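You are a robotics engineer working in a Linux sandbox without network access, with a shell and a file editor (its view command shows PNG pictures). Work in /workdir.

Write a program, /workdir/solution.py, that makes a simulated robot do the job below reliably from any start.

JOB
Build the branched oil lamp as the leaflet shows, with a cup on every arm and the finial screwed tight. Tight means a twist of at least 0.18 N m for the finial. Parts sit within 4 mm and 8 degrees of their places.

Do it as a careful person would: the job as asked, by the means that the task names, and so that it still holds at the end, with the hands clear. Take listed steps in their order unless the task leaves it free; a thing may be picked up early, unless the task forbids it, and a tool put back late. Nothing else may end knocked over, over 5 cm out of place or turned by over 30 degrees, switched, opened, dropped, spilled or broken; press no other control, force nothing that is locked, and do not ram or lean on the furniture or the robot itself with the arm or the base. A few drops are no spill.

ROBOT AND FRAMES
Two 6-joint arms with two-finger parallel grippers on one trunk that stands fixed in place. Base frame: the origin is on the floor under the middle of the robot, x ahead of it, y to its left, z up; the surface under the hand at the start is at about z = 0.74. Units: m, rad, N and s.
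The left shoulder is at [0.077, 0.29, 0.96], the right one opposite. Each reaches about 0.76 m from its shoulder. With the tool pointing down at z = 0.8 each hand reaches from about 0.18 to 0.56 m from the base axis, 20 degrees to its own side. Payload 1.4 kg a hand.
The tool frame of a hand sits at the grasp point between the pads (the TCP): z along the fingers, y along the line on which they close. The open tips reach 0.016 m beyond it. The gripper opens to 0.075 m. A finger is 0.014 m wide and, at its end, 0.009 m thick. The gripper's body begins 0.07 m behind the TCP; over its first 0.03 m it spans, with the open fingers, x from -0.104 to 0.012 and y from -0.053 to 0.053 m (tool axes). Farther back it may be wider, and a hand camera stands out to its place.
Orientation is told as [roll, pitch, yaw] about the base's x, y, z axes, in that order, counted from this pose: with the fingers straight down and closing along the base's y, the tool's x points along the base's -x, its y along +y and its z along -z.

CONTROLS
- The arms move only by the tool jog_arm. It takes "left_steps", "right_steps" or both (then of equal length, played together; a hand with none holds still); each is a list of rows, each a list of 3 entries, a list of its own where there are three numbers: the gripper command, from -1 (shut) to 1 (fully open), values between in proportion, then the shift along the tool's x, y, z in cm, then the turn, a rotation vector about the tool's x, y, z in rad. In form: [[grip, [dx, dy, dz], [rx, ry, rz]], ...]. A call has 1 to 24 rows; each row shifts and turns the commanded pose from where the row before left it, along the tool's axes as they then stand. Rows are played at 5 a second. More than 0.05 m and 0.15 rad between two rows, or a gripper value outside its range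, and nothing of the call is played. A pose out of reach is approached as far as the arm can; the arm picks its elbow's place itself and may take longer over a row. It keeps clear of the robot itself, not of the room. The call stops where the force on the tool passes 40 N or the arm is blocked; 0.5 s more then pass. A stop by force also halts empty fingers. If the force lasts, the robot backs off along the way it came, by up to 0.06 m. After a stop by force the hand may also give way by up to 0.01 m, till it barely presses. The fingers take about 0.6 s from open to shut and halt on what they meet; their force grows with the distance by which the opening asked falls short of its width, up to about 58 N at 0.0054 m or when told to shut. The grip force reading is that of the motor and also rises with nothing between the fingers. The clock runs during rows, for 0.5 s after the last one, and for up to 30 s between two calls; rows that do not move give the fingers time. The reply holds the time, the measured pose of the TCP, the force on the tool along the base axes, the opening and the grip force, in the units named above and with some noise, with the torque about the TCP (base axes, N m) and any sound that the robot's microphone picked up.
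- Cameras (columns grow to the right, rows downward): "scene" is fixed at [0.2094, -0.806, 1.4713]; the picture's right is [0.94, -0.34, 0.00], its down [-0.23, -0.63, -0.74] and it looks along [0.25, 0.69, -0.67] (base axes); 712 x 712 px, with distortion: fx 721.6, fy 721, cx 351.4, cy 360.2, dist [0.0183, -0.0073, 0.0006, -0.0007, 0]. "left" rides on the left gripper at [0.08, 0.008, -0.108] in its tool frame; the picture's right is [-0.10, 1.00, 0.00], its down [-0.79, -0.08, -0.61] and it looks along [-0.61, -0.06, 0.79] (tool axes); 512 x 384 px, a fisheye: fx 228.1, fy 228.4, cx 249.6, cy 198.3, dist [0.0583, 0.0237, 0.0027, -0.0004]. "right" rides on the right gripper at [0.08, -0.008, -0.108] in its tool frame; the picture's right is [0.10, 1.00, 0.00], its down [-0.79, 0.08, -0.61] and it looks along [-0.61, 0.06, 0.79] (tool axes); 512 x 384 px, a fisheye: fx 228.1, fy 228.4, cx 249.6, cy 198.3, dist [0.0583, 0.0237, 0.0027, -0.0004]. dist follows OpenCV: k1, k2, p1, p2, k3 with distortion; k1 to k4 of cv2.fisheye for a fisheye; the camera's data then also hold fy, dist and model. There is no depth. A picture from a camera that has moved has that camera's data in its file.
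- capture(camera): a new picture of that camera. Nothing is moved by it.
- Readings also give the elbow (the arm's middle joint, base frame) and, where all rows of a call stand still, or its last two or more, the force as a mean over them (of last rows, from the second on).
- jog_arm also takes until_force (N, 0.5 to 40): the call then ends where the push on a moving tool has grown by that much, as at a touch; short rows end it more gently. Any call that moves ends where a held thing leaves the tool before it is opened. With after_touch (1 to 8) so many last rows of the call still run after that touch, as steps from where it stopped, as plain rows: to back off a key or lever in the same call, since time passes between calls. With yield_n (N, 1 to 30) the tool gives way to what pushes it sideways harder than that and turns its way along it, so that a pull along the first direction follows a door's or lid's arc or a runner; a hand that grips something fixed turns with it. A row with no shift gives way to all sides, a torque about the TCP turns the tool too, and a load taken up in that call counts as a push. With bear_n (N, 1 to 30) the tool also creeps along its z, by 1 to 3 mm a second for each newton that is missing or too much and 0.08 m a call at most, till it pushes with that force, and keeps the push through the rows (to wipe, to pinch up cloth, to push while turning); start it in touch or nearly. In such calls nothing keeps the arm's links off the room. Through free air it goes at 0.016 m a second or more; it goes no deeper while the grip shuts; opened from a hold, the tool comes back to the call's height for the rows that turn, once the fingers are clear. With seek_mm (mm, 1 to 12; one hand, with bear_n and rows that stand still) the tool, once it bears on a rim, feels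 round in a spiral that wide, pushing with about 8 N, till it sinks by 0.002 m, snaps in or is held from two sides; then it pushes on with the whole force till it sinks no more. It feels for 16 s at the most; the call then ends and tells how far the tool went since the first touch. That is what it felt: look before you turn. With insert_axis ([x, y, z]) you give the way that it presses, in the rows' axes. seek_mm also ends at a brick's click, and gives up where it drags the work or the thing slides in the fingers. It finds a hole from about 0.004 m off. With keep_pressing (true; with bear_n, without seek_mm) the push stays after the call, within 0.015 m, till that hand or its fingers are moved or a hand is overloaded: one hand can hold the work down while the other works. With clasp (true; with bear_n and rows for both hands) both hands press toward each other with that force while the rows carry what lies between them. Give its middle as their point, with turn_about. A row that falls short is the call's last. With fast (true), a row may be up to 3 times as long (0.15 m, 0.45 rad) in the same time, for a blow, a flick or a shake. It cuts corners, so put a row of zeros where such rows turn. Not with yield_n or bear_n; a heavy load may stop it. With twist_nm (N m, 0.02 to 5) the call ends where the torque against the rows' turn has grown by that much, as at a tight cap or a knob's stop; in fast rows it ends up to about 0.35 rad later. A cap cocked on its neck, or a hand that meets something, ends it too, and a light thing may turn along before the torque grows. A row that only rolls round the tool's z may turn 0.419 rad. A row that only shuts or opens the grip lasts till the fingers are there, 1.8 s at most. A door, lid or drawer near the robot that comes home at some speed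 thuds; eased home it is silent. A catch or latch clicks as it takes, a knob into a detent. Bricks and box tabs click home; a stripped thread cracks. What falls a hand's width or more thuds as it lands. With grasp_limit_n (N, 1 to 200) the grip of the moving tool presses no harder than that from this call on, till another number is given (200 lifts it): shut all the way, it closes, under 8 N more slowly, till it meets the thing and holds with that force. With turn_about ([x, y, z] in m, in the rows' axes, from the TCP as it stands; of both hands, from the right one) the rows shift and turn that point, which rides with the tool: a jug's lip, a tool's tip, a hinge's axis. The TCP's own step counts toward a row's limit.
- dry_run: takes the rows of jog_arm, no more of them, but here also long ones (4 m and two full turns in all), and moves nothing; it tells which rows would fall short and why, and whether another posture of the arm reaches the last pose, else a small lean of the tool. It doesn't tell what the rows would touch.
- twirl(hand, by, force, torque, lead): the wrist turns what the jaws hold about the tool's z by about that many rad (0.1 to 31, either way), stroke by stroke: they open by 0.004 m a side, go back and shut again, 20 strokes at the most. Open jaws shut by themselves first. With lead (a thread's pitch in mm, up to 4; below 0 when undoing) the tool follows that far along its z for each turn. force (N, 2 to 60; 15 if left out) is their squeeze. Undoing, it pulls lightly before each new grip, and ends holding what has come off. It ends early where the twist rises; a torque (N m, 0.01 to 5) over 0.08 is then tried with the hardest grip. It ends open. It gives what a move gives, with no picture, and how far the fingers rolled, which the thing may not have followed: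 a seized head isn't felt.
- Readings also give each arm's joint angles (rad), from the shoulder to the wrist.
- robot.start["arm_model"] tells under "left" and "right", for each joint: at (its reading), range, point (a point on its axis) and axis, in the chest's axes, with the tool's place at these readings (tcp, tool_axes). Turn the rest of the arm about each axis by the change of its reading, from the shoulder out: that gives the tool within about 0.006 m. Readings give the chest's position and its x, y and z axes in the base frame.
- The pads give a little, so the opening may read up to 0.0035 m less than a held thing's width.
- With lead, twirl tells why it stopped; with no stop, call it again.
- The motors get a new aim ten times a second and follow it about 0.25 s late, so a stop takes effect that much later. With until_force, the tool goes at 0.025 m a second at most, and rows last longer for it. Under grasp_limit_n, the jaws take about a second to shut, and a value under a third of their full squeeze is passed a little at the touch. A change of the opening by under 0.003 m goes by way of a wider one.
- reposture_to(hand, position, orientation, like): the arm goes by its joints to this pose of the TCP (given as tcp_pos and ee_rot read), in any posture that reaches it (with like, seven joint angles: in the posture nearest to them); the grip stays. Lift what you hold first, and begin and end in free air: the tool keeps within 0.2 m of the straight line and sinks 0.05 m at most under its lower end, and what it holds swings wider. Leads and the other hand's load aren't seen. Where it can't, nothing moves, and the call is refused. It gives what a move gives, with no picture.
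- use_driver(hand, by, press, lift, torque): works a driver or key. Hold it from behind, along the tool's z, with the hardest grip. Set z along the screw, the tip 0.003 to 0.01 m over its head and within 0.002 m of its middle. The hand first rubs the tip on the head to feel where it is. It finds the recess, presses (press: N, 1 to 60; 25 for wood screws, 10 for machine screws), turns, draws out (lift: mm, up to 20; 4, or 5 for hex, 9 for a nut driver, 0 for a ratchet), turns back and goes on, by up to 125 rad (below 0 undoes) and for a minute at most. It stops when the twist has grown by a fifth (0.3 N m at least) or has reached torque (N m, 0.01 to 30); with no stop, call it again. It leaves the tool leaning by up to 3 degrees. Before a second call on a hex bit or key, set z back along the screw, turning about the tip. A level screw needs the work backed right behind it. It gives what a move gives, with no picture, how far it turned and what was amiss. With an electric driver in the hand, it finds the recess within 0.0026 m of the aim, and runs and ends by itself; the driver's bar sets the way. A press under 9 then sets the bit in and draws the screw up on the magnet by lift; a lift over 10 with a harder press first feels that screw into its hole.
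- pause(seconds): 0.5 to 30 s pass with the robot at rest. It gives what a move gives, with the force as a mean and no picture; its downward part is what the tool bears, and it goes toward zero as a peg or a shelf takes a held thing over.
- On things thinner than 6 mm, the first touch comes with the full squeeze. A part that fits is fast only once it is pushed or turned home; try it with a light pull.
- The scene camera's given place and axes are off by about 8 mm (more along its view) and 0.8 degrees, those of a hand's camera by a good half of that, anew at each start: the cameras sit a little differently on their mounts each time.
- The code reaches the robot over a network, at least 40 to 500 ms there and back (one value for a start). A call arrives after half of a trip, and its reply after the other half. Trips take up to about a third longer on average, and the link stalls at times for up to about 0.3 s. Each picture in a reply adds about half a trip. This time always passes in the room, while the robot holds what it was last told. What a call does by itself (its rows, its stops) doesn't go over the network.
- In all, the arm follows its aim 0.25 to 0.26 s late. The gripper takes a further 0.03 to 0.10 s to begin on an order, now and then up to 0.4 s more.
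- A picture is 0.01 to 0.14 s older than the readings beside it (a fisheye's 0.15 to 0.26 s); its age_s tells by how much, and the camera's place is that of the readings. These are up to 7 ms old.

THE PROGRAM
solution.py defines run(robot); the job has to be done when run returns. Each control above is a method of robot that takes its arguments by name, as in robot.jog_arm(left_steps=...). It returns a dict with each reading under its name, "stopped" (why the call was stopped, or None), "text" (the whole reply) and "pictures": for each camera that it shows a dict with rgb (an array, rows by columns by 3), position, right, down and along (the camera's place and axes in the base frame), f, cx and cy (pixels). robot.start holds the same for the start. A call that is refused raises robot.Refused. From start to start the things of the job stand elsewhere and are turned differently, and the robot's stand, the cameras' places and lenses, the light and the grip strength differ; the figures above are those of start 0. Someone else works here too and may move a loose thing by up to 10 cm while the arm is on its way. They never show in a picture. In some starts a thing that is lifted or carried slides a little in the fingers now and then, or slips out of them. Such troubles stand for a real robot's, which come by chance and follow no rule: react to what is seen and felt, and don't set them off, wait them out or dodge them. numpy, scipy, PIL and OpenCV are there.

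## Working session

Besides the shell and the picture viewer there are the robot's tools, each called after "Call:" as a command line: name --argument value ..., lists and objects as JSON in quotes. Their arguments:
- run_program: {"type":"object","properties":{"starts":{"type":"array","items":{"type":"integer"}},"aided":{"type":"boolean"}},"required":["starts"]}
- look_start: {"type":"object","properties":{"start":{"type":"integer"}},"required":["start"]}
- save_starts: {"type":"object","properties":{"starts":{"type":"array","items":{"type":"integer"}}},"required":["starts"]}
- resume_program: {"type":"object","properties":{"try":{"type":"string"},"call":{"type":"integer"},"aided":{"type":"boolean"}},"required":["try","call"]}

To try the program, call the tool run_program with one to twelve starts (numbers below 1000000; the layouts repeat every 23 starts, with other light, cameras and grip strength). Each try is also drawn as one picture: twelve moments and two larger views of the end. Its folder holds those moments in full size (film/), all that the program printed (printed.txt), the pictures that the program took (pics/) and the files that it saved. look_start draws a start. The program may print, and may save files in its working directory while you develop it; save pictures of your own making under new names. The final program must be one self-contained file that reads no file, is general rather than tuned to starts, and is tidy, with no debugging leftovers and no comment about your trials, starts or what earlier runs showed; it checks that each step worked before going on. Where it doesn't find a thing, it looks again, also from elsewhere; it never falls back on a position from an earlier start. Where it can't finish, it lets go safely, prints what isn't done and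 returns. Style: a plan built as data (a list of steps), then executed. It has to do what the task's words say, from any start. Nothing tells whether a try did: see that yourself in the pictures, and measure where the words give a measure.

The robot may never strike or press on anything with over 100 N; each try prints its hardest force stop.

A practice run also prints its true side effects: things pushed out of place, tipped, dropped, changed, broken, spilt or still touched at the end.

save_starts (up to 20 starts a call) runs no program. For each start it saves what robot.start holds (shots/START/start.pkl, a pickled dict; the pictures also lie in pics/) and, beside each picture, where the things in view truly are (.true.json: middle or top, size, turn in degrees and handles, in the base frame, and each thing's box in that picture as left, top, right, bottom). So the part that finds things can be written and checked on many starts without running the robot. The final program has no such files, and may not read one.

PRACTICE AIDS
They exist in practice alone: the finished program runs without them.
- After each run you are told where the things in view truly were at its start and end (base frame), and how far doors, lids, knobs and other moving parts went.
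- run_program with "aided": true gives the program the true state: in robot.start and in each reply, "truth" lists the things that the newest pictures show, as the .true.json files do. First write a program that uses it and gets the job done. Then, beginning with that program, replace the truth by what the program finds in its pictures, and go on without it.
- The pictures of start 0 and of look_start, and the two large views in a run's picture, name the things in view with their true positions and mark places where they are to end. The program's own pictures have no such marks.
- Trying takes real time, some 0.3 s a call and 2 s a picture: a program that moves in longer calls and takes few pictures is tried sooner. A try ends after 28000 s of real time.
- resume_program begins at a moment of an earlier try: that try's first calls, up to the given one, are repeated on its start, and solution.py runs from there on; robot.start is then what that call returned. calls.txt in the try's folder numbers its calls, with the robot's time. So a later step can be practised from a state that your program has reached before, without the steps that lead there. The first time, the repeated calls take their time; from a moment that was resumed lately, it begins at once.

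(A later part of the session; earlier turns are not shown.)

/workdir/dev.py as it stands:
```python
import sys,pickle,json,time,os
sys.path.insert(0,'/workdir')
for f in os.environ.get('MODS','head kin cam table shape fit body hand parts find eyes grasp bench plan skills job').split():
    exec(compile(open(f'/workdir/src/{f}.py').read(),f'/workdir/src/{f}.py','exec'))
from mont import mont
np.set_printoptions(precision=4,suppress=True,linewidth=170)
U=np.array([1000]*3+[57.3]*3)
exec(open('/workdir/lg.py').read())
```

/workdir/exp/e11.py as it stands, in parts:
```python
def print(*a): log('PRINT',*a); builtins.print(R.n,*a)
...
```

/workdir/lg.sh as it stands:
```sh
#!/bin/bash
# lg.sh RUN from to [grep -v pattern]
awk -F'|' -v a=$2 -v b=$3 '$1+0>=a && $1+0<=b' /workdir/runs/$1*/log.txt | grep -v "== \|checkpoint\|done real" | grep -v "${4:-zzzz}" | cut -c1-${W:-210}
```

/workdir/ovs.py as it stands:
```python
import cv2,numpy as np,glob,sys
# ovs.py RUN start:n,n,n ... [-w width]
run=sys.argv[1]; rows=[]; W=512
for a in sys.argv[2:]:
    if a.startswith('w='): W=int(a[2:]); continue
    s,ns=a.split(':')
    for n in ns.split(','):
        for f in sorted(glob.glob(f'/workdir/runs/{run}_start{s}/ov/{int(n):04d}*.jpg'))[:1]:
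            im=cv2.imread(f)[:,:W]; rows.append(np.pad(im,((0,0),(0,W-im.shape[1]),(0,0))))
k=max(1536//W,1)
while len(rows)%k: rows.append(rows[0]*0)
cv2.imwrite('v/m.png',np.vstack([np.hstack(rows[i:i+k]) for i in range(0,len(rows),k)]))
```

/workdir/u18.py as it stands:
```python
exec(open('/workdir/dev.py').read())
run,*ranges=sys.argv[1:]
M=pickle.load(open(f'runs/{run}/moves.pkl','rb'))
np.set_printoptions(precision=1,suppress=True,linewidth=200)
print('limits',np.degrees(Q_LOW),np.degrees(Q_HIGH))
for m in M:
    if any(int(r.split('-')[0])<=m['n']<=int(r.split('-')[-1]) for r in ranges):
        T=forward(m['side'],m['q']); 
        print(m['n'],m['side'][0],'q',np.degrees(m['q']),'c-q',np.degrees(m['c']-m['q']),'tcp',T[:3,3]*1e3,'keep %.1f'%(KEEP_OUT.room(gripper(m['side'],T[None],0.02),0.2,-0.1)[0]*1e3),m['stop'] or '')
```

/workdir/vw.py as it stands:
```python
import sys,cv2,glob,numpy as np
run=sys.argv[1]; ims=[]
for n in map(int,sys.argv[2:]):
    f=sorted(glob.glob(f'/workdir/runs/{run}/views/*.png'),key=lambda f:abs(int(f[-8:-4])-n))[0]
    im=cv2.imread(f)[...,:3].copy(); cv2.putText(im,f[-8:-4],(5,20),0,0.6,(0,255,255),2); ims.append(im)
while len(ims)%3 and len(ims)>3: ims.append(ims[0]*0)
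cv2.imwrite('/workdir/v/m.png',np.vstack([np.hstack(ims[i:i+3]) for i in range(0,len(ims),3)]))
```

View /workdir/v/m.png

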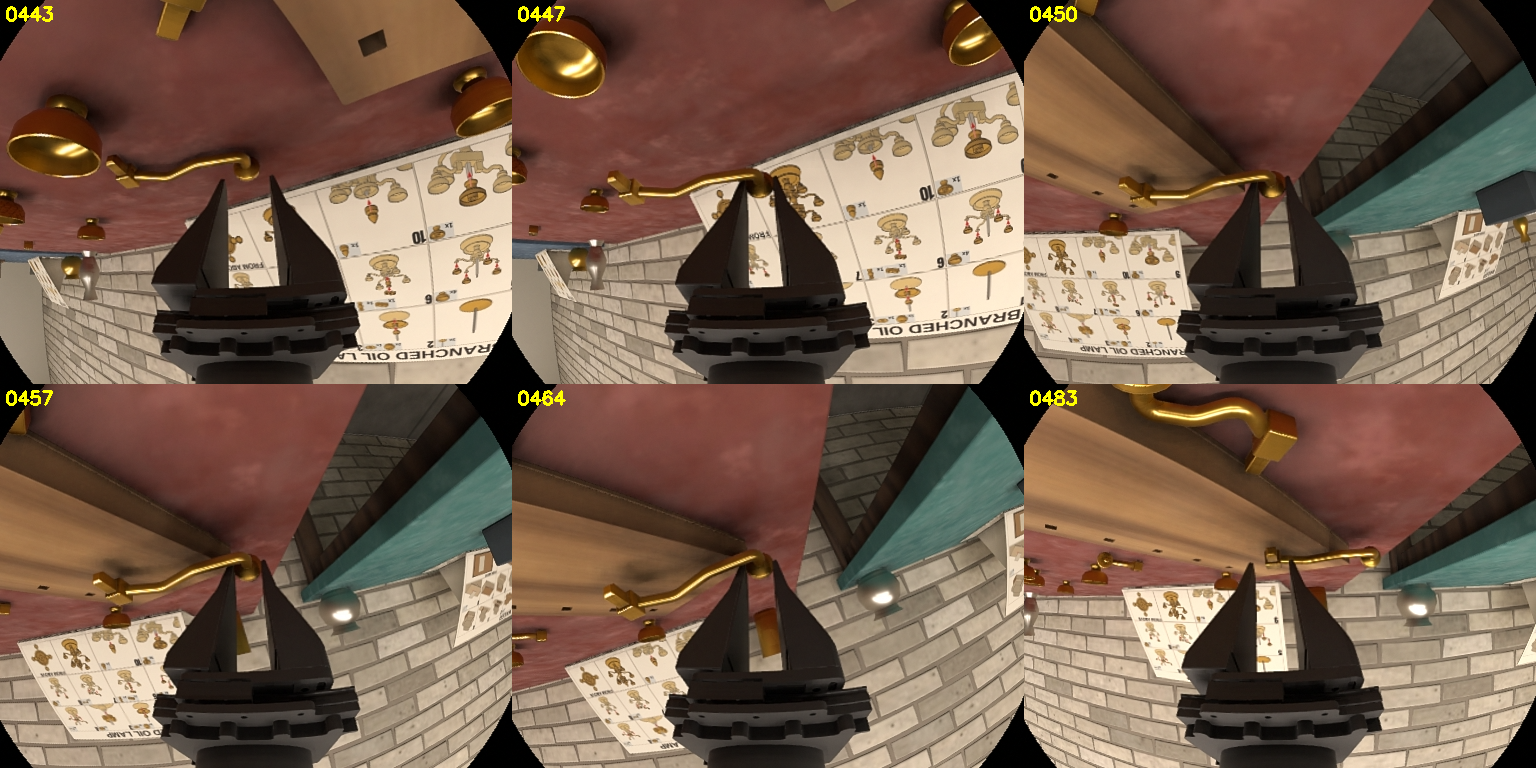

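View /workdir/runs/028_start72/film.png

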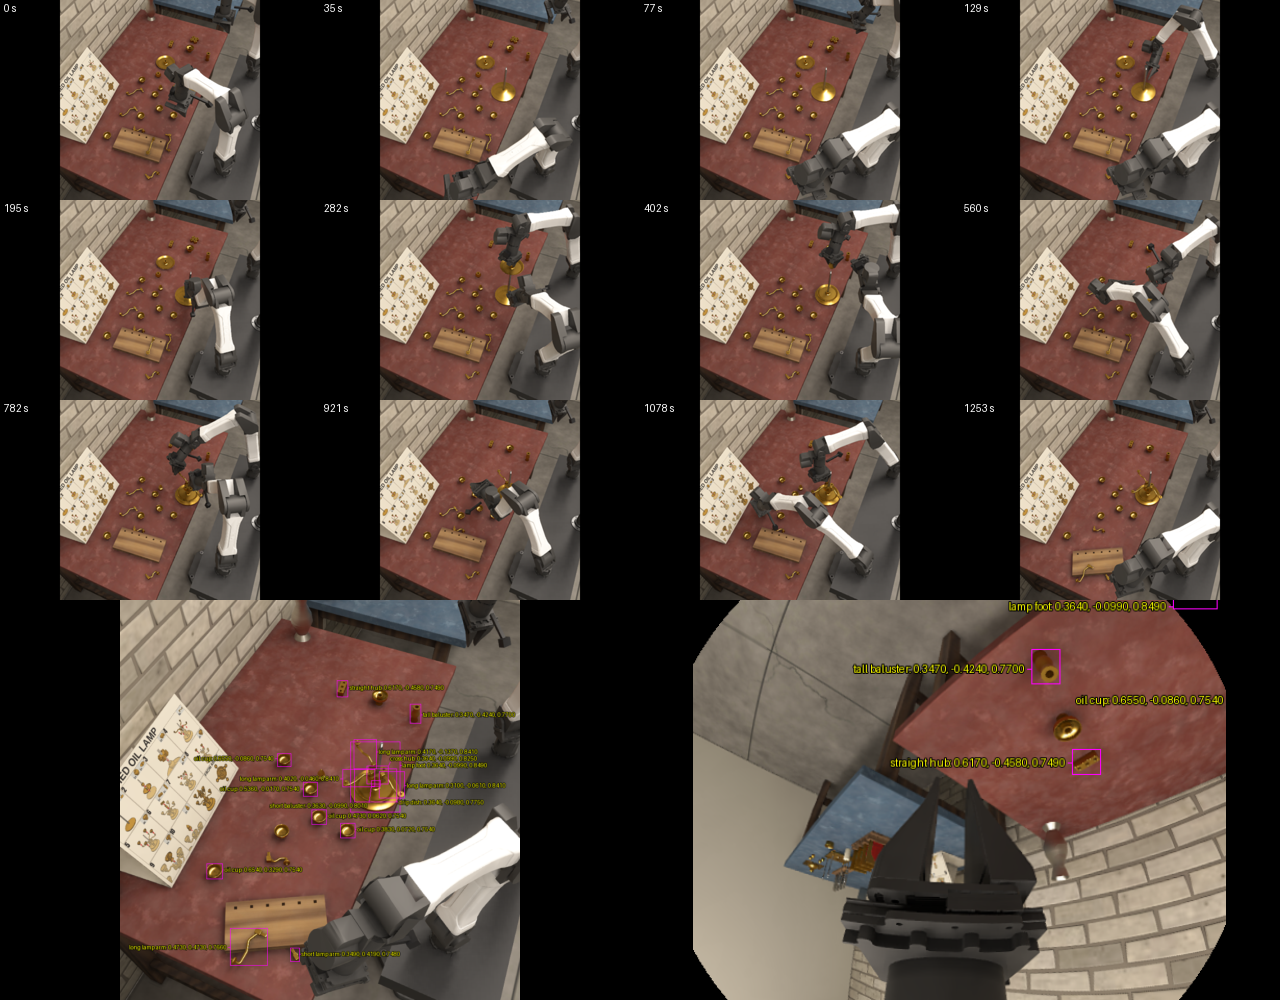

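```bash
cd /workdir && ls runs/028_start72/film; python3 - <<'E'
import cv2,glob,numpy as np
fs=sorted(glob.glob('runs/028_start72/film/*'))
ims=[cv2.imread(f) for f in fs]
print([i.shape for i in ims])
cv2.imwrite('v/m.png',np.hstack([cv2.resize(i,(512,512*i.shape[0]//i.shape[1])) for i in (ims[9],ims[10],ims[11])]))
E
cat src/body.py | sed -n 1,90p; grep -n "class Clutter" -A95 src/find.py
```

```text
00_0s.png
01_35s.png
02_77s.png
03_129s.png
04_195s.png
05_282s.png
06_402s.png
07_560s.png
08_782s.png
09_921s.png
10_1078s.png
11_1253s.png
[(400, 640, 3), (400, 640, 3), (400, 640, 3), (400, 640, 3), (400, 640, 3), (400, 640, 3), (400, 640, 3), (400, 640, 3), (400, 640, 3), (400, 640, 3), (400, 640, 3), (400, 640, 3)]


# ---------------------------------------------------------------- the robot's own bulk

def finger(sign):
    """One finger, from the pad's plane outward: its slim end, its broad root, and the hull that has to keep clear."""
    levels = ((16, -7, 7, 9), (0, -10, 8, 9), (-24, -32, 9, 15), (-52, -92, 10, 23), (-70, -92, 10, 24), (14, -11, 7, 9))
    rings = np.array([[(x, sign * y, z) for x in (back, front) for y in (0, thick)] for z, back, front, thick in levels])
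    return [convex(rings[span].reshape(-1, 3) / 1000, 0.008) for span in (np.s_[:3], np.s_[2:5], np.s_[:])]


def bulky(shape, berth):
    """The shape, marked as one that should keep further from things than a fingertip."""
    shape.berth = berth
    return shape


FINGERS = {sign: finger(sign) for sign in (-1, 1)}
PALM = [bulky(box(*spans, 0.012), 0.002) for spans in (((-104, 12), 106, (-100, -70)), ((-78, -10), 68, (-200, -100)))]
CAMERA = [bulky(box(*spans, 0.012), 0.002) for spans in (((-10, 88), 8, (-122, -114)), ((62, 98), 28, (-127, -92)))]
LIMBS = [(link, bulky(box(*spans, 0.02), 0.008)) for link, spans in (
    (1, (76, 76, (60, 264))), (2, ((-45, 90), 90, (-45, 90))),
    (2, ((90, 245), 60, (30, 90))), (3, ((-35, 95), 76, (-110, 35))))]
CORNERS = np.array([(7, 0, 16), (-7, 0, 16), (-92, 0, -52), (-104, 0, -70), (98, 0, -92)]) / 1000
BEAM = box((-100, 168), 860, (785, 858), 0.04)                              # what the shoulders stand on
TRUNK = np.vstack([box((60, 168), 860, (745, 858), 0.01).skin, box((20, 85), 190, (860, 1400), 0.02).skin])
PEDESTALS = np.array([shoulder(side) + z * EZ for side in SIDES for z in np.arange(-0.1, 0.05, 0.01)])


def gripper(side, tool, width, seen=False):
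    """The solids of a gripper and their poses, as they are seen or else as they touch; tool may be a stack of poses."""
    camera = tool @ shift(y=0.008 * SIGN[side])
    return ([(shape, tool) for shape in PALM] + [(shape, camera) for shape in CAMERA]
            + [(shape, tool @ pose(p=np.multiply.outer(sign * width / 2, EY)))
               for sign in (-1, 1) for shape in (FINGERS[sign][:2] if seen else FINGERS[sign][2:])])


def skin_of(solids):
    return np.vstack([apply(at, shape.skin) for shape, at in solids] + [np.zeros((0, 3))])


class Obstacles:
    """What an arm has to keep clear of: the table, and clouds of points that each ask for an extra margin."""
    AMPLE = 0.03

    def __init__(self, *clouds, table=True):
        self.clouds = [(cKDTree(points), extra) for points, extra in clouds if len(points)]
        self.table = table

    def __add__(self, other):
        both = Obstacles(table=self.table or other.table)
        both.clouds = self.clouds + other.clouds
        return both

    def wider(self, margin):
        wider = Obstacles(table=self.table)
        wider.clouds = [(tree, extra + margin) for tree, extra in self.clouds]
        return wider

    def room(self, solids, enough=AMPLE, least=-0.004):
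        """The clearance, from the least that matters up to what is enough, for each of a stack of poses of solids."""
        room = np.full(len(solids[0][1]), enough)
        for shape, poses in sorted(solids, key=lambda solid: -solid[0].berth):
            middles = poses[:, :3, :3] @ shape.middle + poses[:, :3, 3]
            if self.table and middles[:, 2].min() - shape.radius < TABLE + enough + 2 * shape.berth:
                room = np.minimum(room, (poses[:, 2, :3] @ shape.skin.T).min(1) + poses[:, 2, 3] - TABLE
                                  + 0.0015 - 2 * shape.berth)
            for tree, extra in self.clouds:
                extra += shape.berth
                reach = shape.radius + enough + extra
                for k in np.nonzero((tree.query(middles, distance_upper_bound=reach)[0] < reach) & (room > least))[0]:
                    if len(shape.solids) == 1:
                        near = tree.data[tree.query_ball_point(middles[k], reach)]
                        free = shape.depth((near - poses[k, :3, 3]) @ poses[k, :3, :3]).min()
                    else:
                        skin = apply(poses[k], shape.skin[::2])
                        free = tree.query(skin, distance_upper_bound=enough + extra + 0.002)[0].min() - 0.002
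                    room[k] = min(room[k], free - extra)
        return room


KEEP_OUT = Obstacles((TRUNK, 0), (PEDESTALS, 0.044), table=False)
252:class Clutter:
253-    """The table's outline, the rack, and a height map of all that is not bare table."""
254-    CELL, CORNER, RACK_HEIGHT = 0.003, np.array([0.08, -0.96, TABLE]), 0.022
255-
256-    def __init__(self, views, base):
257-        self.grid = lattice(self.CORNER, (1.04, 0.96, TABLE + 0.001), self.CELL)[:, :, 0]
258-        tables = [cv2.erode(view.table().astype(np.uint8), np.ones((3, 3), np.uint8)) for view in views]
259-
260-        def share(images, points, reach=0.8):
261-            near = [v.sample(v.clear, points) * (np.linalg.norm(points - v.at[:3, 3], axis=-1) < reach) for v in views]
262-            return sum(view.sample(image, points) * w for view, image, w in zip(views, images, near)) / (sum(near) + 1e-6)
263-
264-        bare = share(tables, self.grid)
265-        broad, bare = ndimage.binary_opening(bare > 0.5, np.ones((11, 11))), bare > 0.05
266-        self.top = self.rectangle(ndimage.binary_dilation(broad & self.largest(bare), np.ones((5, 5))), -0.04, -0.001)
267-        inside = self.top[0].depth(apply(inv(self.top[1]), self.grid - 0.02 * EZ)) < -0.008
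268-        self.bare = bare & inside
269-        taken = ndimage.binary_opening(inside & ~bare & (self.grid[..., 0] > 0.24), np.ones((2, 2)))
270-        colours = [view.ratios(0.8) for view in views]
271-        wood = [((yellow > 0.15) & (view.evidence < 0)).astype(np.uint8) for view, (_, yellow) in zip(views, colours)]
272-        pale = [((red < -0.25) & (yellow < 0.15)).astype(np.uint8) for red, yellow in colours]
273-        wood = ndimage.binary_closing(share(wood, self.grid + self.RACK_HEIGHT * EZ, 0.6) > 0.5, np.ones((5, 5))) & inside
274-        wood = self.largest(ndimage.binary_opening(wood, np.ones((7, 7))))
275-        self.rack = [self.fit_rack(wood, views)] if wood.sum() * self.CELL ** 2 > 0.01 else []
276-        self.base, self.screens = base, self.rack + [(BEAM, base)]
277-        self.height, rising = np.zeros(bare.shape), taken.copy()
278-        for z in np.arange(0.01, 0.3, 0.01):
279-            self.height[rising] = z
280-            rising[rising] = share(tables, self.grid[rising] + z * EZ) < 0.05
281-        leaflet = self.largest(taken & ndimage.binary_closing(share(pale, self.grid) > 0.5, np.ones((9, 9))))
282-        slope = np.cumsum(ndimage.binary_dilation(leaflet, np.ones((3, 15))), 0) * self.CELL * 1.9
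283-        self.height = np.where(ndimage.binary_dilation(leaflet, np.ones((7, 3))), np.minimum(slope, 0.3), self.height)
284-        self.leaflet = ndimage.binary_dilation(leaflet, np.ones((3, 21)))
285-        for solid in self.rack:
286-            self.erase(*solid)
287-
288-    @staticmethod
289-    def largest(mask):
290-        labels, n = ndimage.label(mask)
291-        return labels == 1 + np.bincount(labels.ravel())[1:].argmax() if n else mask
292-
293-    def rectangle(self, mask, low, high):
294-        """The box, between two heights over the table, that just covers a mask's cells."""
295-        middle, sides, angle = cv2.minAreaRect(self.grid[mask][:, :2].copy())
296-        shape = box(*(1000 * (np.array(sides) + self.CELL)), (1000 * low, 1000 * high), min(sides) / 25)
297-        return shape, pose(spin(2, np.radians(angle)), np.r_[middle, TABLE])
298-
299-    def fit_rack(self, mask, views):
300-        """The rack as its edges show it; failing that, as its colour does."""
301-        rough, at = self.rectangle(mask, 0, self.RACK_HEIGHT)
302-        size = np.ptp(rough.skin, axis=0)
303-        rack = Guess(at @ pose(spin(2, np.pi / 2 * (size[0] > size[1]))), spread((8, 8, 0.2), (0.1, 0.1, 4)))
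304-        shape = box(124, 250, (0, 1000 * self.RACK_HEIGHT), 0.005)
305-        sightings = [Sighting(view, shape, [(Guess(view.at, view.information), True), (rack, False)], brass=False)
306-                     for view in views if np.linalg.norm(view.at[:3, 3] - at[:3, 3]) < 0.5]
307-        fit(sightings, (12,) + WIDE)
308-        return (shape, rack.at) if borne_out(sightings) > 0.4 else (rough, at)
309-
310-    def cells(self, points):
311-        cells = ((points - self.CORNER)[..., :2] / self.CELL).round().astype(np.int32)
312-        return np.clip(cells, 0, np.array(self.bare.shape) - 1)
313-
314-    def possible(self, points):
315-        """Where a part can be: anywhere but in the leaflet, whose drawings look like brass."""
316-        return ~self.leaflet[tuple(self.cells(points).T)]
317-
318-    def erase(self, shape, at):
319-        """Takes what a known thing accounts for out of the height map."""
320-        cells = self.cells(apply(at, shape.skin)).astype(np.int32)
321-        covered = cv2.fillConvexPoly(np.zeros(self.height.shape, np.uint8), cv2.convexHull(cells[:, ::-1].copy()), 1)
322-        self.height[(widened(covered, 3) > 0) & (self.height < 0.15)] = 0
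323-
324-    def update(self):
325-        """Renews the points on the height map, on the rack and on the wall behind the table."""
326-        back = self.grid[self.bare][:, 0].max()
327-        height = self.height * ndimage.binary_opening(self.height > 0, np.ones((4, 4)))
328-        doubtful = ndimage.binary_opening(height > 0, np.ones((9, 9))) & (self.grid[..., 0] > back - 0.16) & (height < 0.15)
329-        height = np.maximum(height, 0.2 * ndimage.binary_dilation(doubtful, np.ones((9, 9))))
330-        height = ndimage.maximum_filter(height, 2)[::2, ::2]
331-        lowest, points = ndimage.minimum_filter(height, 3), [skin_of(self.rack)]
332-        for below in np.arange(0, 0.3, 0.008):
333-            side = (height > 0) & (height - below > lowest - 0.004)
334-            points.append(self.grid[::2, ::2][side] + np.outer(height[side] - below, EZ))
335-        self.points = np.vstack(points + [lattice((back, -0.9, TABLE), (back + 0.001, 0.9, 1.4), 0.03).reshape(-1, 3)])
```

View /workdir/v/m.png

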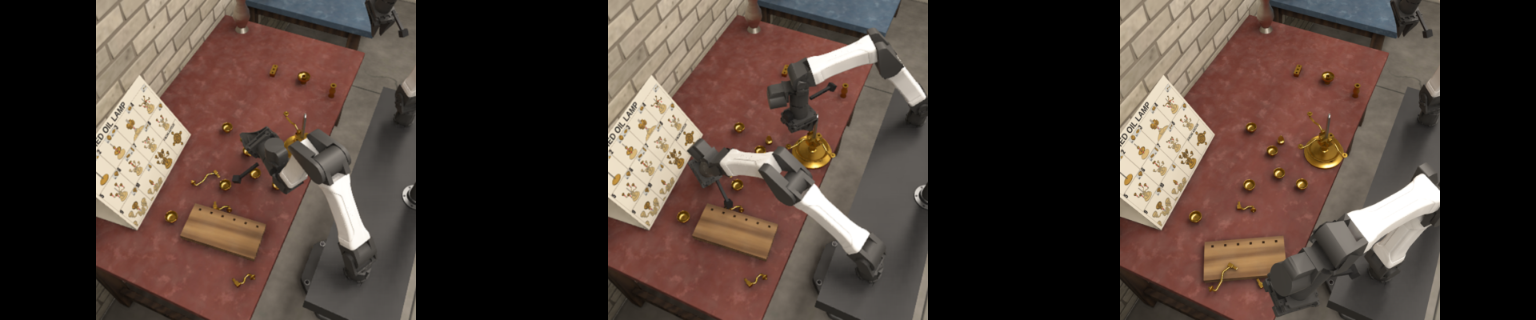

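```bash
cd /workdir && W=200 ./lg.sh 028_start88 600 892 "plan_\|tap \|glide" | head -150
```

```text
601|1374   fit long arm [ 0.  -0.  -0.1 -0.1 -0.  -0. ] l=0.77 s=0.79/197 loc [1]
602|1378    settle [0.8 1.  0.6]
607|1383   fit long arm [ 0.1  0.3  0.1 -0.7  0.6 -0.5] l=0.69 s=0.74/221 loc [1]
607|1383  > pick left long arm[299. 458. 747.] grasp pinch [  0.   0. -12.] z [ 0.   -1.   -0.05] d 11.7
611|1395   fit long arm [ 0.  -0.   0.1 -0.1 -0.3 -0.1] l=0.70 s=0.57/236 loc [1]
612|1400    settle [-0.9 -0.3  0. ]
613|1400   fit long arm [ 0.  -0.2  0.3 -0.5 -0.2  0.1] l=0.79 s=0.67/232 loc [1]
614|1404    settle [-0.8 -0.3  0.3]
615|1406   width 6.2 of 7.0
617|1408   fit long arm [ 0.   0.2 -0.3 -0.1 -0.2  0. ] l=0.77 s=0.65/194 loc [1]
617|1408  > hand_over left grasp pinch [ 0.  0. 12.] z [-0.75  0.   -0.66] d 10.0
620|1417   fit long arm [ 0.  -0.  -0.2 -0.1 -0.3  0. ] l=0.78 s=0.69/202 loc [1]
625|1430   fit long arm [ 0.   0.1  0.2 -0.1  0.  -0. ] l=0.79 s=0.70/106,0.69/199 loc [1, 1]
627|1439    settle [-1.2 -0.9 -1.4] [ 0.  -0.2 -0.7]
628|1439   fit long arm [-0.   0.   0.1 -0.1 -0.1  0. ] l=0.73 s=0.44/92,0.69/200 loc [1, 1]
630|1447    settle [-0.2 -0.9 -0.9] [-0.2  0.   0.5]
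631|1449   width 11.2 of 11.2
635|1452   fit long arm [-0.4 -0.1 -0.  -0.  -0.1 -0.2] l=0.63 s=0.37/77,0.71/148 loc [1, 1]
636|1456  > seat right long arm pivot -0.00 drop 0.000 tilt 48
639|1465   fit long arm [ 0.3  0.2  0.2  0.3 -0.3 -0.1] l=0.26 s=0.46/40 loc [1]
642|1472   fit long arm [-2.2 -4.3 -1.7  0.4 -0.9  0.3] l=0.09 s=0.13/57,0.32/131 | cross hub [-0.7  0.9 -1.1  0.  -0.1  0.7] l=0.27 s=0.45/159,0.53/110 loc [0, 1]
642|1472   fit long arm [ 0.6 -0.7  0.   0.2  0.  -0.1] l=0.49 s=0.29/81,0.59/149 loc [0, 1]
642|1472   fit long arm [-0.1  0.   0.1  0.   0.   0. ] l=0.48 s=0.31/81,0.58/149 | cross hub [ 0.6 -0.3 -0.4 -0.  -0.1  0.2] l=0.36 s=0.78/84,0.50/108 loc [0, 1]
642|1472   off [-1.84  5.63 28.3  -2.55  5.13 -3.13]
646|1489    settle [ 2.4 -2.3  0.3] [ 2.3 -2.2  0.3] [ 2.2 -1.8  0.3] [ 2.  -1.7  0.5]
650|1494   fit long arm [-0.9 -0.6 -0.5  0.3  0.7  0.7] l=0.41 s=0.38/82,0.50/139,0.51/51 | cross hub [-2.4  0.5  0.4  0.  -0.1 -0.2] l=0.28 s=0.46/41,0.40/107,0.49/125 loc [0, 0, 1]
650|1494   off [-1.04  4.11  2.34 -0.48 -0.58  0.14]
654|1509    settle [ 3.2 -3.5 -0.5] [ 2.9 -3.3 -0.4] [ 3.  -3.1 -0.4] [ 1.6 -3.5  0.3]
677|1548   fit long arm [ 1.2 -0.3  0.3  0.5 -0.6  0.2] l=0.45 s=0.33/77,0.56/52,0.71/151 | cross hub [ 0.8  1.7  1.1 -0.1  0.  -0.5] l=0.26 s=0.60/38,0.49/124,0.26/117 loc [0, 0, 1]
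677|1548   fit long arm [ 0.   0.1  0.   0.  -0.1  0.1] l=0.44 s=0.31/77,0.56/52,0.71/150 | cross hub [-0.1  0.  -0.1  0.  -0.  -0. ] l=0.28 s=0.71/32,0.52/124,0.26/121 loc [0, 0, 1]
677|1548   fit cross hub [0.1 0.1 0.  0.1 0.1 0.1] l=0.25 s=0.71/32,0.54/124,0.24/122 loc [0, 0, 1]
677|1548   fit long arm [-0.  -0.1  0.1  0.1 -0.1  0.1] l=0.44 s=0.32/79,0.63/52,0.70/144 | cross hub [-0.1 -0.1 -0.1  0.  -0.  -0.1] l=0.28 s=0.70/31,0.53/125,0.27/121 loc [0, 0, 1]
677|1548   off [0.54 5.53 3.54 0.7  0.86 0.89]
681|1564    settle [ 0.5 -4.4  0.8] [ 0.5 -3.8  0.5] [ 1.  -3.3  0.2] [ 1.  -2.1  0.2]
704|1603   fit long arm [ 0.  -1.1 -2.1 -0.7  0.8 -0.2] l=0.41 s=0.41/84,0.54/167,0.46/37 | cross hub [ 1.7  5.6  0.4 -0.2 -0.   4.7] l=0.17 s=0.46/36,0.27/135,0.39/144 loc [0, 0, 1]
704|1603   fit long arm [-0.   0.1  0.1 -0.1 -0.  -0. ] l=0.39 s=0.39/85,0.53/167,0.47/39 | cross hub [ 0.1  0.3  0.2 -0.  -0.1  0. ] l=0.24 s=0.45/33,0.27/101,0.55/106 loc [0, 0, 1]
704|1603   fit cross hub [ 0.  -0.  -0.1 -0.  -0.1  0. ] l=0.20 s=0.42/32,0.27/105,0.56/103 loc [0, 0, 1]
704|1603   fit long arm [ 0.1  0.2  0.  -0.  -0.  -0. ] l=0.40 s=0.41/87,0.52/166,0.48/38 | cross hub [-0.  -0.1 -0.  -0.  -0.1 -0. ] l=0.23 s=0.49/32,0.27/105,0.55/102 loc [0, 0, 1]
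704|1603   off [ 0.09  0.24  2.05 -0.27 -0.15 -4.28]
706|1612    settle [0.9 2.5 0.1] [ 0.3 -0.5 -0.6]
729|1651   fit long arm [ 1.2  0.1  1.4 -0.1 -0.2 -0.2] l=0.29 s=0.25/84,0.48/33,0.73/48 | cross hub [-0.8  0.5  1.6 -0.2 -0.  -0.5] l=0.24 s=0.45/48,0.56/103,0.33/109 loc [0, 0, 1]
729|1651   fit long arm [ 0.1  0.2  0.1 -0.2 -0.5  0. ] l=0.36 s=0.35/94,0.50/35,0.75/48 loc [0, 0, 1]
729|1651   fit long arm [ 0.1 -0.1  0.   0.1  0.   0.1] l=0.29 s=0.35/94,0.42/35,0.74/47 | cross hub [-0.1 -0.1  0.  -0.  -0.   0. ] l=0.20 s=0.37/56,0.59/102,0.33/112 loc [0, 0, 1]
729|1651   fit cross hub [-0.  -0.  -0.  -0.   0.  -0.1] l=0.18 s=0.39/56,0.60/99,0.31/112 loc [0, 0, 1]
729|1651   fit long arm [-0.   0.   0.1  0.1  0.   0. ] l=0.30 s=0.35/94,0.46/33,0.74/47 | cross hub [-0.  0.  0. -0.  0. -0.] l=0.19 s=0.36/56,0.59/98,0.32/112 loc [0, 0, 1]
729|1651   off [-3.22  0.67  2.35  1.79  0.48  0.56]
733|1668    settle [ 0.6  2.8 -0.8] [ 0.4  2.2 -0.7] [-1.   0.8 -0.6] [-1.3  0.6 -0.6]
756|1707 PRINT mount long arm 4 of 4: the long arm does not go on the cross hub
756|1707  > put_down right
760|1742   fit long arm [-0.  -0.   0.   0.1  0.1 -0.1] l=0.56 s=0.53/118 loc [0]
762|1750    settle [-2.2  4.7 -0.8] [0.9 0.7 1.2]
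767|1755   fit long arm [ 0.3  0.2 -0.   0.1 -0.2 -0. ] l=0.80 s=0.72/246 loc [0]
767|1755  > pick right long arm[487.  54. 746.] grasp pinch [85.  0. 23.] z [ 0.01 -0.99 -0.14] d 10.9
771|1771   fit long arm [-0.1 -0.1  0.   0.8 -0.6 -0.4] l=0.80 s=0.74/224 loc [1]
773|1779    settle [-1.8  3.1 -1.6] [-0.3 -0.5 -0.6]
774|1779   fit long arm [-0.   0.  -0.   0.1 -0.  -0. ] l=0.79 s=0.70/220 loc [0]
778|1795    settle [1.3 0.5 1.9] [1.1 1.  2. ] [-0.7 -0.4 -1.1] [1.2 0.  0.3]
779|1797   width 17.6 of 18.8
781|1798   fit long arm [-0.4  0.3 -1.   1.8  1.4 -0.1] l=0.81 s=0.78/187 loc [1]
781|1798  > put_down right
784|1812   fit long arm [ 0.  -0.  -0.1 -0.1  0.3 -0.1] l=0.88 s=0.84/189 loc [1]
786|1820    settle [-0.6  2.3 -1.8] [-0.6  0.6  1. ]
791|1825   fit long arm [ 0.1  0.2  0.1 -0.8  0.8 -0.3] l=0.79 s=0.73/222 loc [1]
791|1825  > pick left long arm[310. 119. 747.] grasp pinch [85.  0. 23.] z [ 0.05 -0.98 -0.18] d 12.0
797|1848   fit long arm [-0.  -0.  -0.   0.1 -0.   0. ] l=0.75 s=0.75/223 loc [1]
798|1852    settle [ 0.1 -0.1  0.7]
799|1852   fit long arm [ 0.1 -0.  -0.1 -0.3  0.4 -0.2] l=0.79 s=0.77/221 loc [1]
800|1857    settle [-0.2  0.4  0.7]
801|1858   width 17.9 of 18.8
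803|1860   fit long arm [ 0.1 -0.2 -0.5 -0.9  0.4 -0.4] l=0.81 s=0.77/182 loc [1]
803|1860  > put_down left
804|1864    STOP jog_arm stopped in row 7 (left hand): the held thing left the tool; the comman
804|1864 PRINT mount long arm 4 of 4: the long arm slipped out of the fingers
814|1878  search 5 found [('long arm', [325.0, 147.0, 747.0], 0.72)] missing {}
814|1878  > pick left long arm[325. 147. 747.] grasp pinch [85. -0. 24.] z [ 0.04 -0.99 -0.15] d 10.5
818|1897   fit long arm [-0.   0.1  0.  -0.6  0.5 -0.3] l=0.80 s=0.75/224 loc [1]
819|1902    settle [-0.7  0.5 -1.2]
820|1902   fit long arm [ 0.1 -0.  -0.1 -0.1  0.6 -0.1] l=0.85 s=0.81/227 loc [1]
822|1910    settle [ 1.1 -0.5  1.1] [ 0.3 -0.1  0.4]
823|1912   width 17.8 of 18.8
825|1913   fit long arm [ 0.2 -0.1 -0.4 -0.3  1.1 -0.2] l=0.84 s=0.78/192 loc [1]
825|1913  > put_down left
827|1923   fit long arm [-0.  -0.   0.   0.2 -0.2  0. ] l=0.88 s=0.83/182 loc [1]
828|1927    settle [-1.   0.5 -0.2]
833|1932   fit long arm [-0.1  0.1  0.  -0.4 -0.4 -0.1] l=0.76 s=0.68/222 loc [1]
833|1932  > pick left long arm[330.  78. 747.] grasp pinch [85. -0. 24.] z [ 0.05 -0.99 -0.14] d 11.5
836|1944   fit long arm [-0.   0.  -0.  -0.3 -0.2 -0.1] l=0.79 s=0.73/224 loc [1]
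837|1949    settle [0.  0.4 0.2]
838|1949   fit long arm [ 0.1  0.  -0.1  0.1 -0.4 -0.1] l=0.84 s=0.78/230 loc [1]
839|1953    settle [ 0.4 -0.5  0.1]
840|1955   width 17.9 of 18.8
842|1956   fit long arm [ 0.2  0.1 -0.4 -0.6 -0.4 -0.4] l=0.85 s=0.78/193 loc [1]
842|1956  > put_down left
845|1966   fit long arm [-0.  -0.  -0.   0.3  0.1  0.1] l=0.75 s=0.77/192 loc [1]
846|1970    settle [-0.6  0.3  0.2]
851|1975   fit long arm [-0.   0.3  0.2  0.3  1.7 -0.6] l=0.75 s=0.72/231 loc [1]
851|1975  > pick left long arm[300. 465. 748.] grasp pinch [  0.   0. -11.] z [ 0.   -0.99 -0.11] d 11.0
855|1987   fit long arm [-0.  -0.2  0.1  1.1 -0.3 -0.3] l=0.71 s=0.59/234 loc [1]
856|1992    settle [-0.6 -0.3 -0. ]
857|1992   fit long arm [ 0.1 -0.3  0.3  0.1  0.6  0.1] l=0.76 s=0.64/233 loc [1]
858|1996    settle [-0.1 -0.3  0.5]
859|1998   width 10.8 of 7.0
861|2000 PRINT mount long arm 4 of 4: the fingers did not close on the long arm as they should
861|2000  > pick left long arm[301. 464. 749.] grasp pinch [67.  0.  7.] z [ 0.18 -0.98  0.06] d 13.4
865|2012   fit long arm [-0.1 -0.   0.1 -0.4 -0.5 -0.1] l=0.81 s=0.71/216 loc [1]
866|2016    settle [ 0.6 -0.4  0.4]
867|2016   fit long arm [-0.   0.   0.   0.2  0.1  0. ] l=0.78 s=0.69/214 loc [1]
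868|2020    settle [ 0.1 -0.  -0.1]
869|2022   width 0.2 of 6.9
871|2026 PRINT mount long arm 4 of 4: the fingers did not close on the long arm as they should
871|2026  > pick left long arm[299. 465. 749.] grasp pinch [85.  1. 25.] z [-0.08 -0.78  0.63] d 8.6
875|2036   fit long arm [-0.2 -1.  -0.1  1.4 -0.3 -0.4] l=0.52 s=0.39/187 loc [1]
876|2042    settle [-0.1  0.4 -0.1]
877|2042   fit long arm [-0.5 -0.5 -0.2 -1.7 -0.2 -0.7] l=0.63 s=0.56/211 loc [1]
879|2050    settle [-6.   2.   4.8] [-5.3  0.9  4.5]
880|2052 PRINT mount long arm 4 of 4: the left hand was held up
880|2052  > pick left long arm[295. 458. 749.] grasp pinch [  0.  -0. -11.] z [ 0.   -1.   -0.09] d 9.8
884|2065   fit long arm [-0.1 -0.1  0.2 -1.2 -0.4 -0.1] l=0.78 s=0.67/233 loc [1]
885|2070    settle [-0.5 -0.2 -0.3]
886|2070   fit long arm [-0.  -0.1  0.1 -0.4  0.   0. ] l=0.82 s=0.72/228 loc [1]
887|2074    settle [ 0.3  0.4 -0.4]
888|2076   width 11.3 of 7.0
890|2079 PRINT mount long arm 4 of 4: the fingers did not close on the long arm as they should
891|2081 PRINT undone ['mount long arm 4 of 4'] 15
891|2081 end real 1609 wait 1249 cpu 256
```

```bash
cd /workdir && python3 ovs.py 028 w=1536 88:635,642,650,677,704,729; cp v/m.png v/a.png; python3 vw.py 028_start88 857 867 877 886 613 617;  python3 u18.py 028_start88 642-682 | cut -c1-160 | head -16
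```

```text
limits [-148.   -87.9    2.   -87.9    2.  -118. ] [173.  118.  175.   87.9 178.  118. ]
643 r q [ 30.7  -5.9 144.7  -0.5  87.7  -6.9] c-q [ 0.5 -0.2 -0.3  0.  -0.1  0.2] tcp [ 340.  -131.8  869.1] keep 40.7 
644 r q [ 31.1  -5.9 144.6  -0.4  88.5  -6.5] c-q [ 0.5 -0.2 -0.3  0.2 -1.  -0.1] tcp [ 339.9 -131.7  869.2] keep 40.4 
645 r q [ 31.   -5.9 144.7  -0.5  88.   -6.5] c-q [ 0.7 -0.2 -0.4  0.6 -1.1 -0.2] tcp [ 339.8 -131.3  869.2] keep 40.4 
646 r q [ 31.   -5.8 144.3   0.2  88.1  -6.4] c-q [ 0.8 -0.3 -0.1  0.1 -1.5 -0.4] tcp [ 339.5 -131.2  869.4] keep 41.2 
649 l q [ 24.5  40.6 108.7 -39.3  22.2  94.4] c-q [-0.2  0.4  0.3 -1.2 -0.   0.4] tcp [407.7 -46.3 950.6] keep 156.8 
651 r q [ 32.   -6.3 145.2  -1.   90.5  -5.4] c-q [ 1.  -0.5 -0.2  0.6 -2.4 -0.6] tcp [ 339.3 -132.1  869.6] keep 39.9 
652 r q [ 31.8  -6.2 144.9  -0.5  90.   -5.5] c-q [ 1.4 -0.8  0.   0.5 -2.8 -0.7] tcp [ 339.  -131.9  869.7] keep 40.3 
653 r q [ 31.9  -6.3 145.2  -1.   90.2  -5.6] c-q [ 1.7 -0.9 -0.1  1.  -3.5 -0.8] tcp [ 339.1 -131.7  869.7] keep 39.7 
654 r q [ 32.1  -6.8 145.3  -0.6  90.5  -5.4] c-q [ 1.8 -0.7 -0.2  0.9 -4.5 -1. ] tcp [ 337.7 -132.2  870.4] keep 39.4 
655 r q [ 32.   -6.3 146.   -2.8  90.   -5.7] c-q [ 2.2  1.   0.6  0.  -5.  -1.1] tcp [ 340.1 -130.3  868.8] keep 38.4 
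656 r q [ 32.1  -6.2 146.1  -3.1  90.3  -5.3] c-q [ 2.2  0.9  0.5  0.3 -5.2 -1. ] tcp [ 340.3 -129.8  868.8] keep 38.6 
657 r q [ 31.9  -6.1 146.   -3.   89.8  -5.8] c-q [ 1.9  0.8  0.7  0.2 -5.  -1.1] tcp [ 340.7 -129.9  868.8] keep 38.6 
658 r q [ 32.1  -6.  145.7  -2.7  90.1  -5. ] c-q [ 2.1  1.   0.6 -0.1 -5.1 -1.4] tcp [ 340.4 -128.8  869. ] keep 39.9 
659 r q [ 32.1  -6.2 146.2  -3.6  90.2  -5.5] c-q [ 2.2  0.6  0.6  0.9 -5.1 -1.2] tcp [ 341.  -129.3  868.9] keep 38.5 
660 r q [ 31.7  -6.1 145.9  -3.1  89.3  -6.1] c-q [ 1.9  1.   0.5  0.3 -4.5 -1. ] tcp [ 341.  -129.6  868.9] keep 38.6 
```

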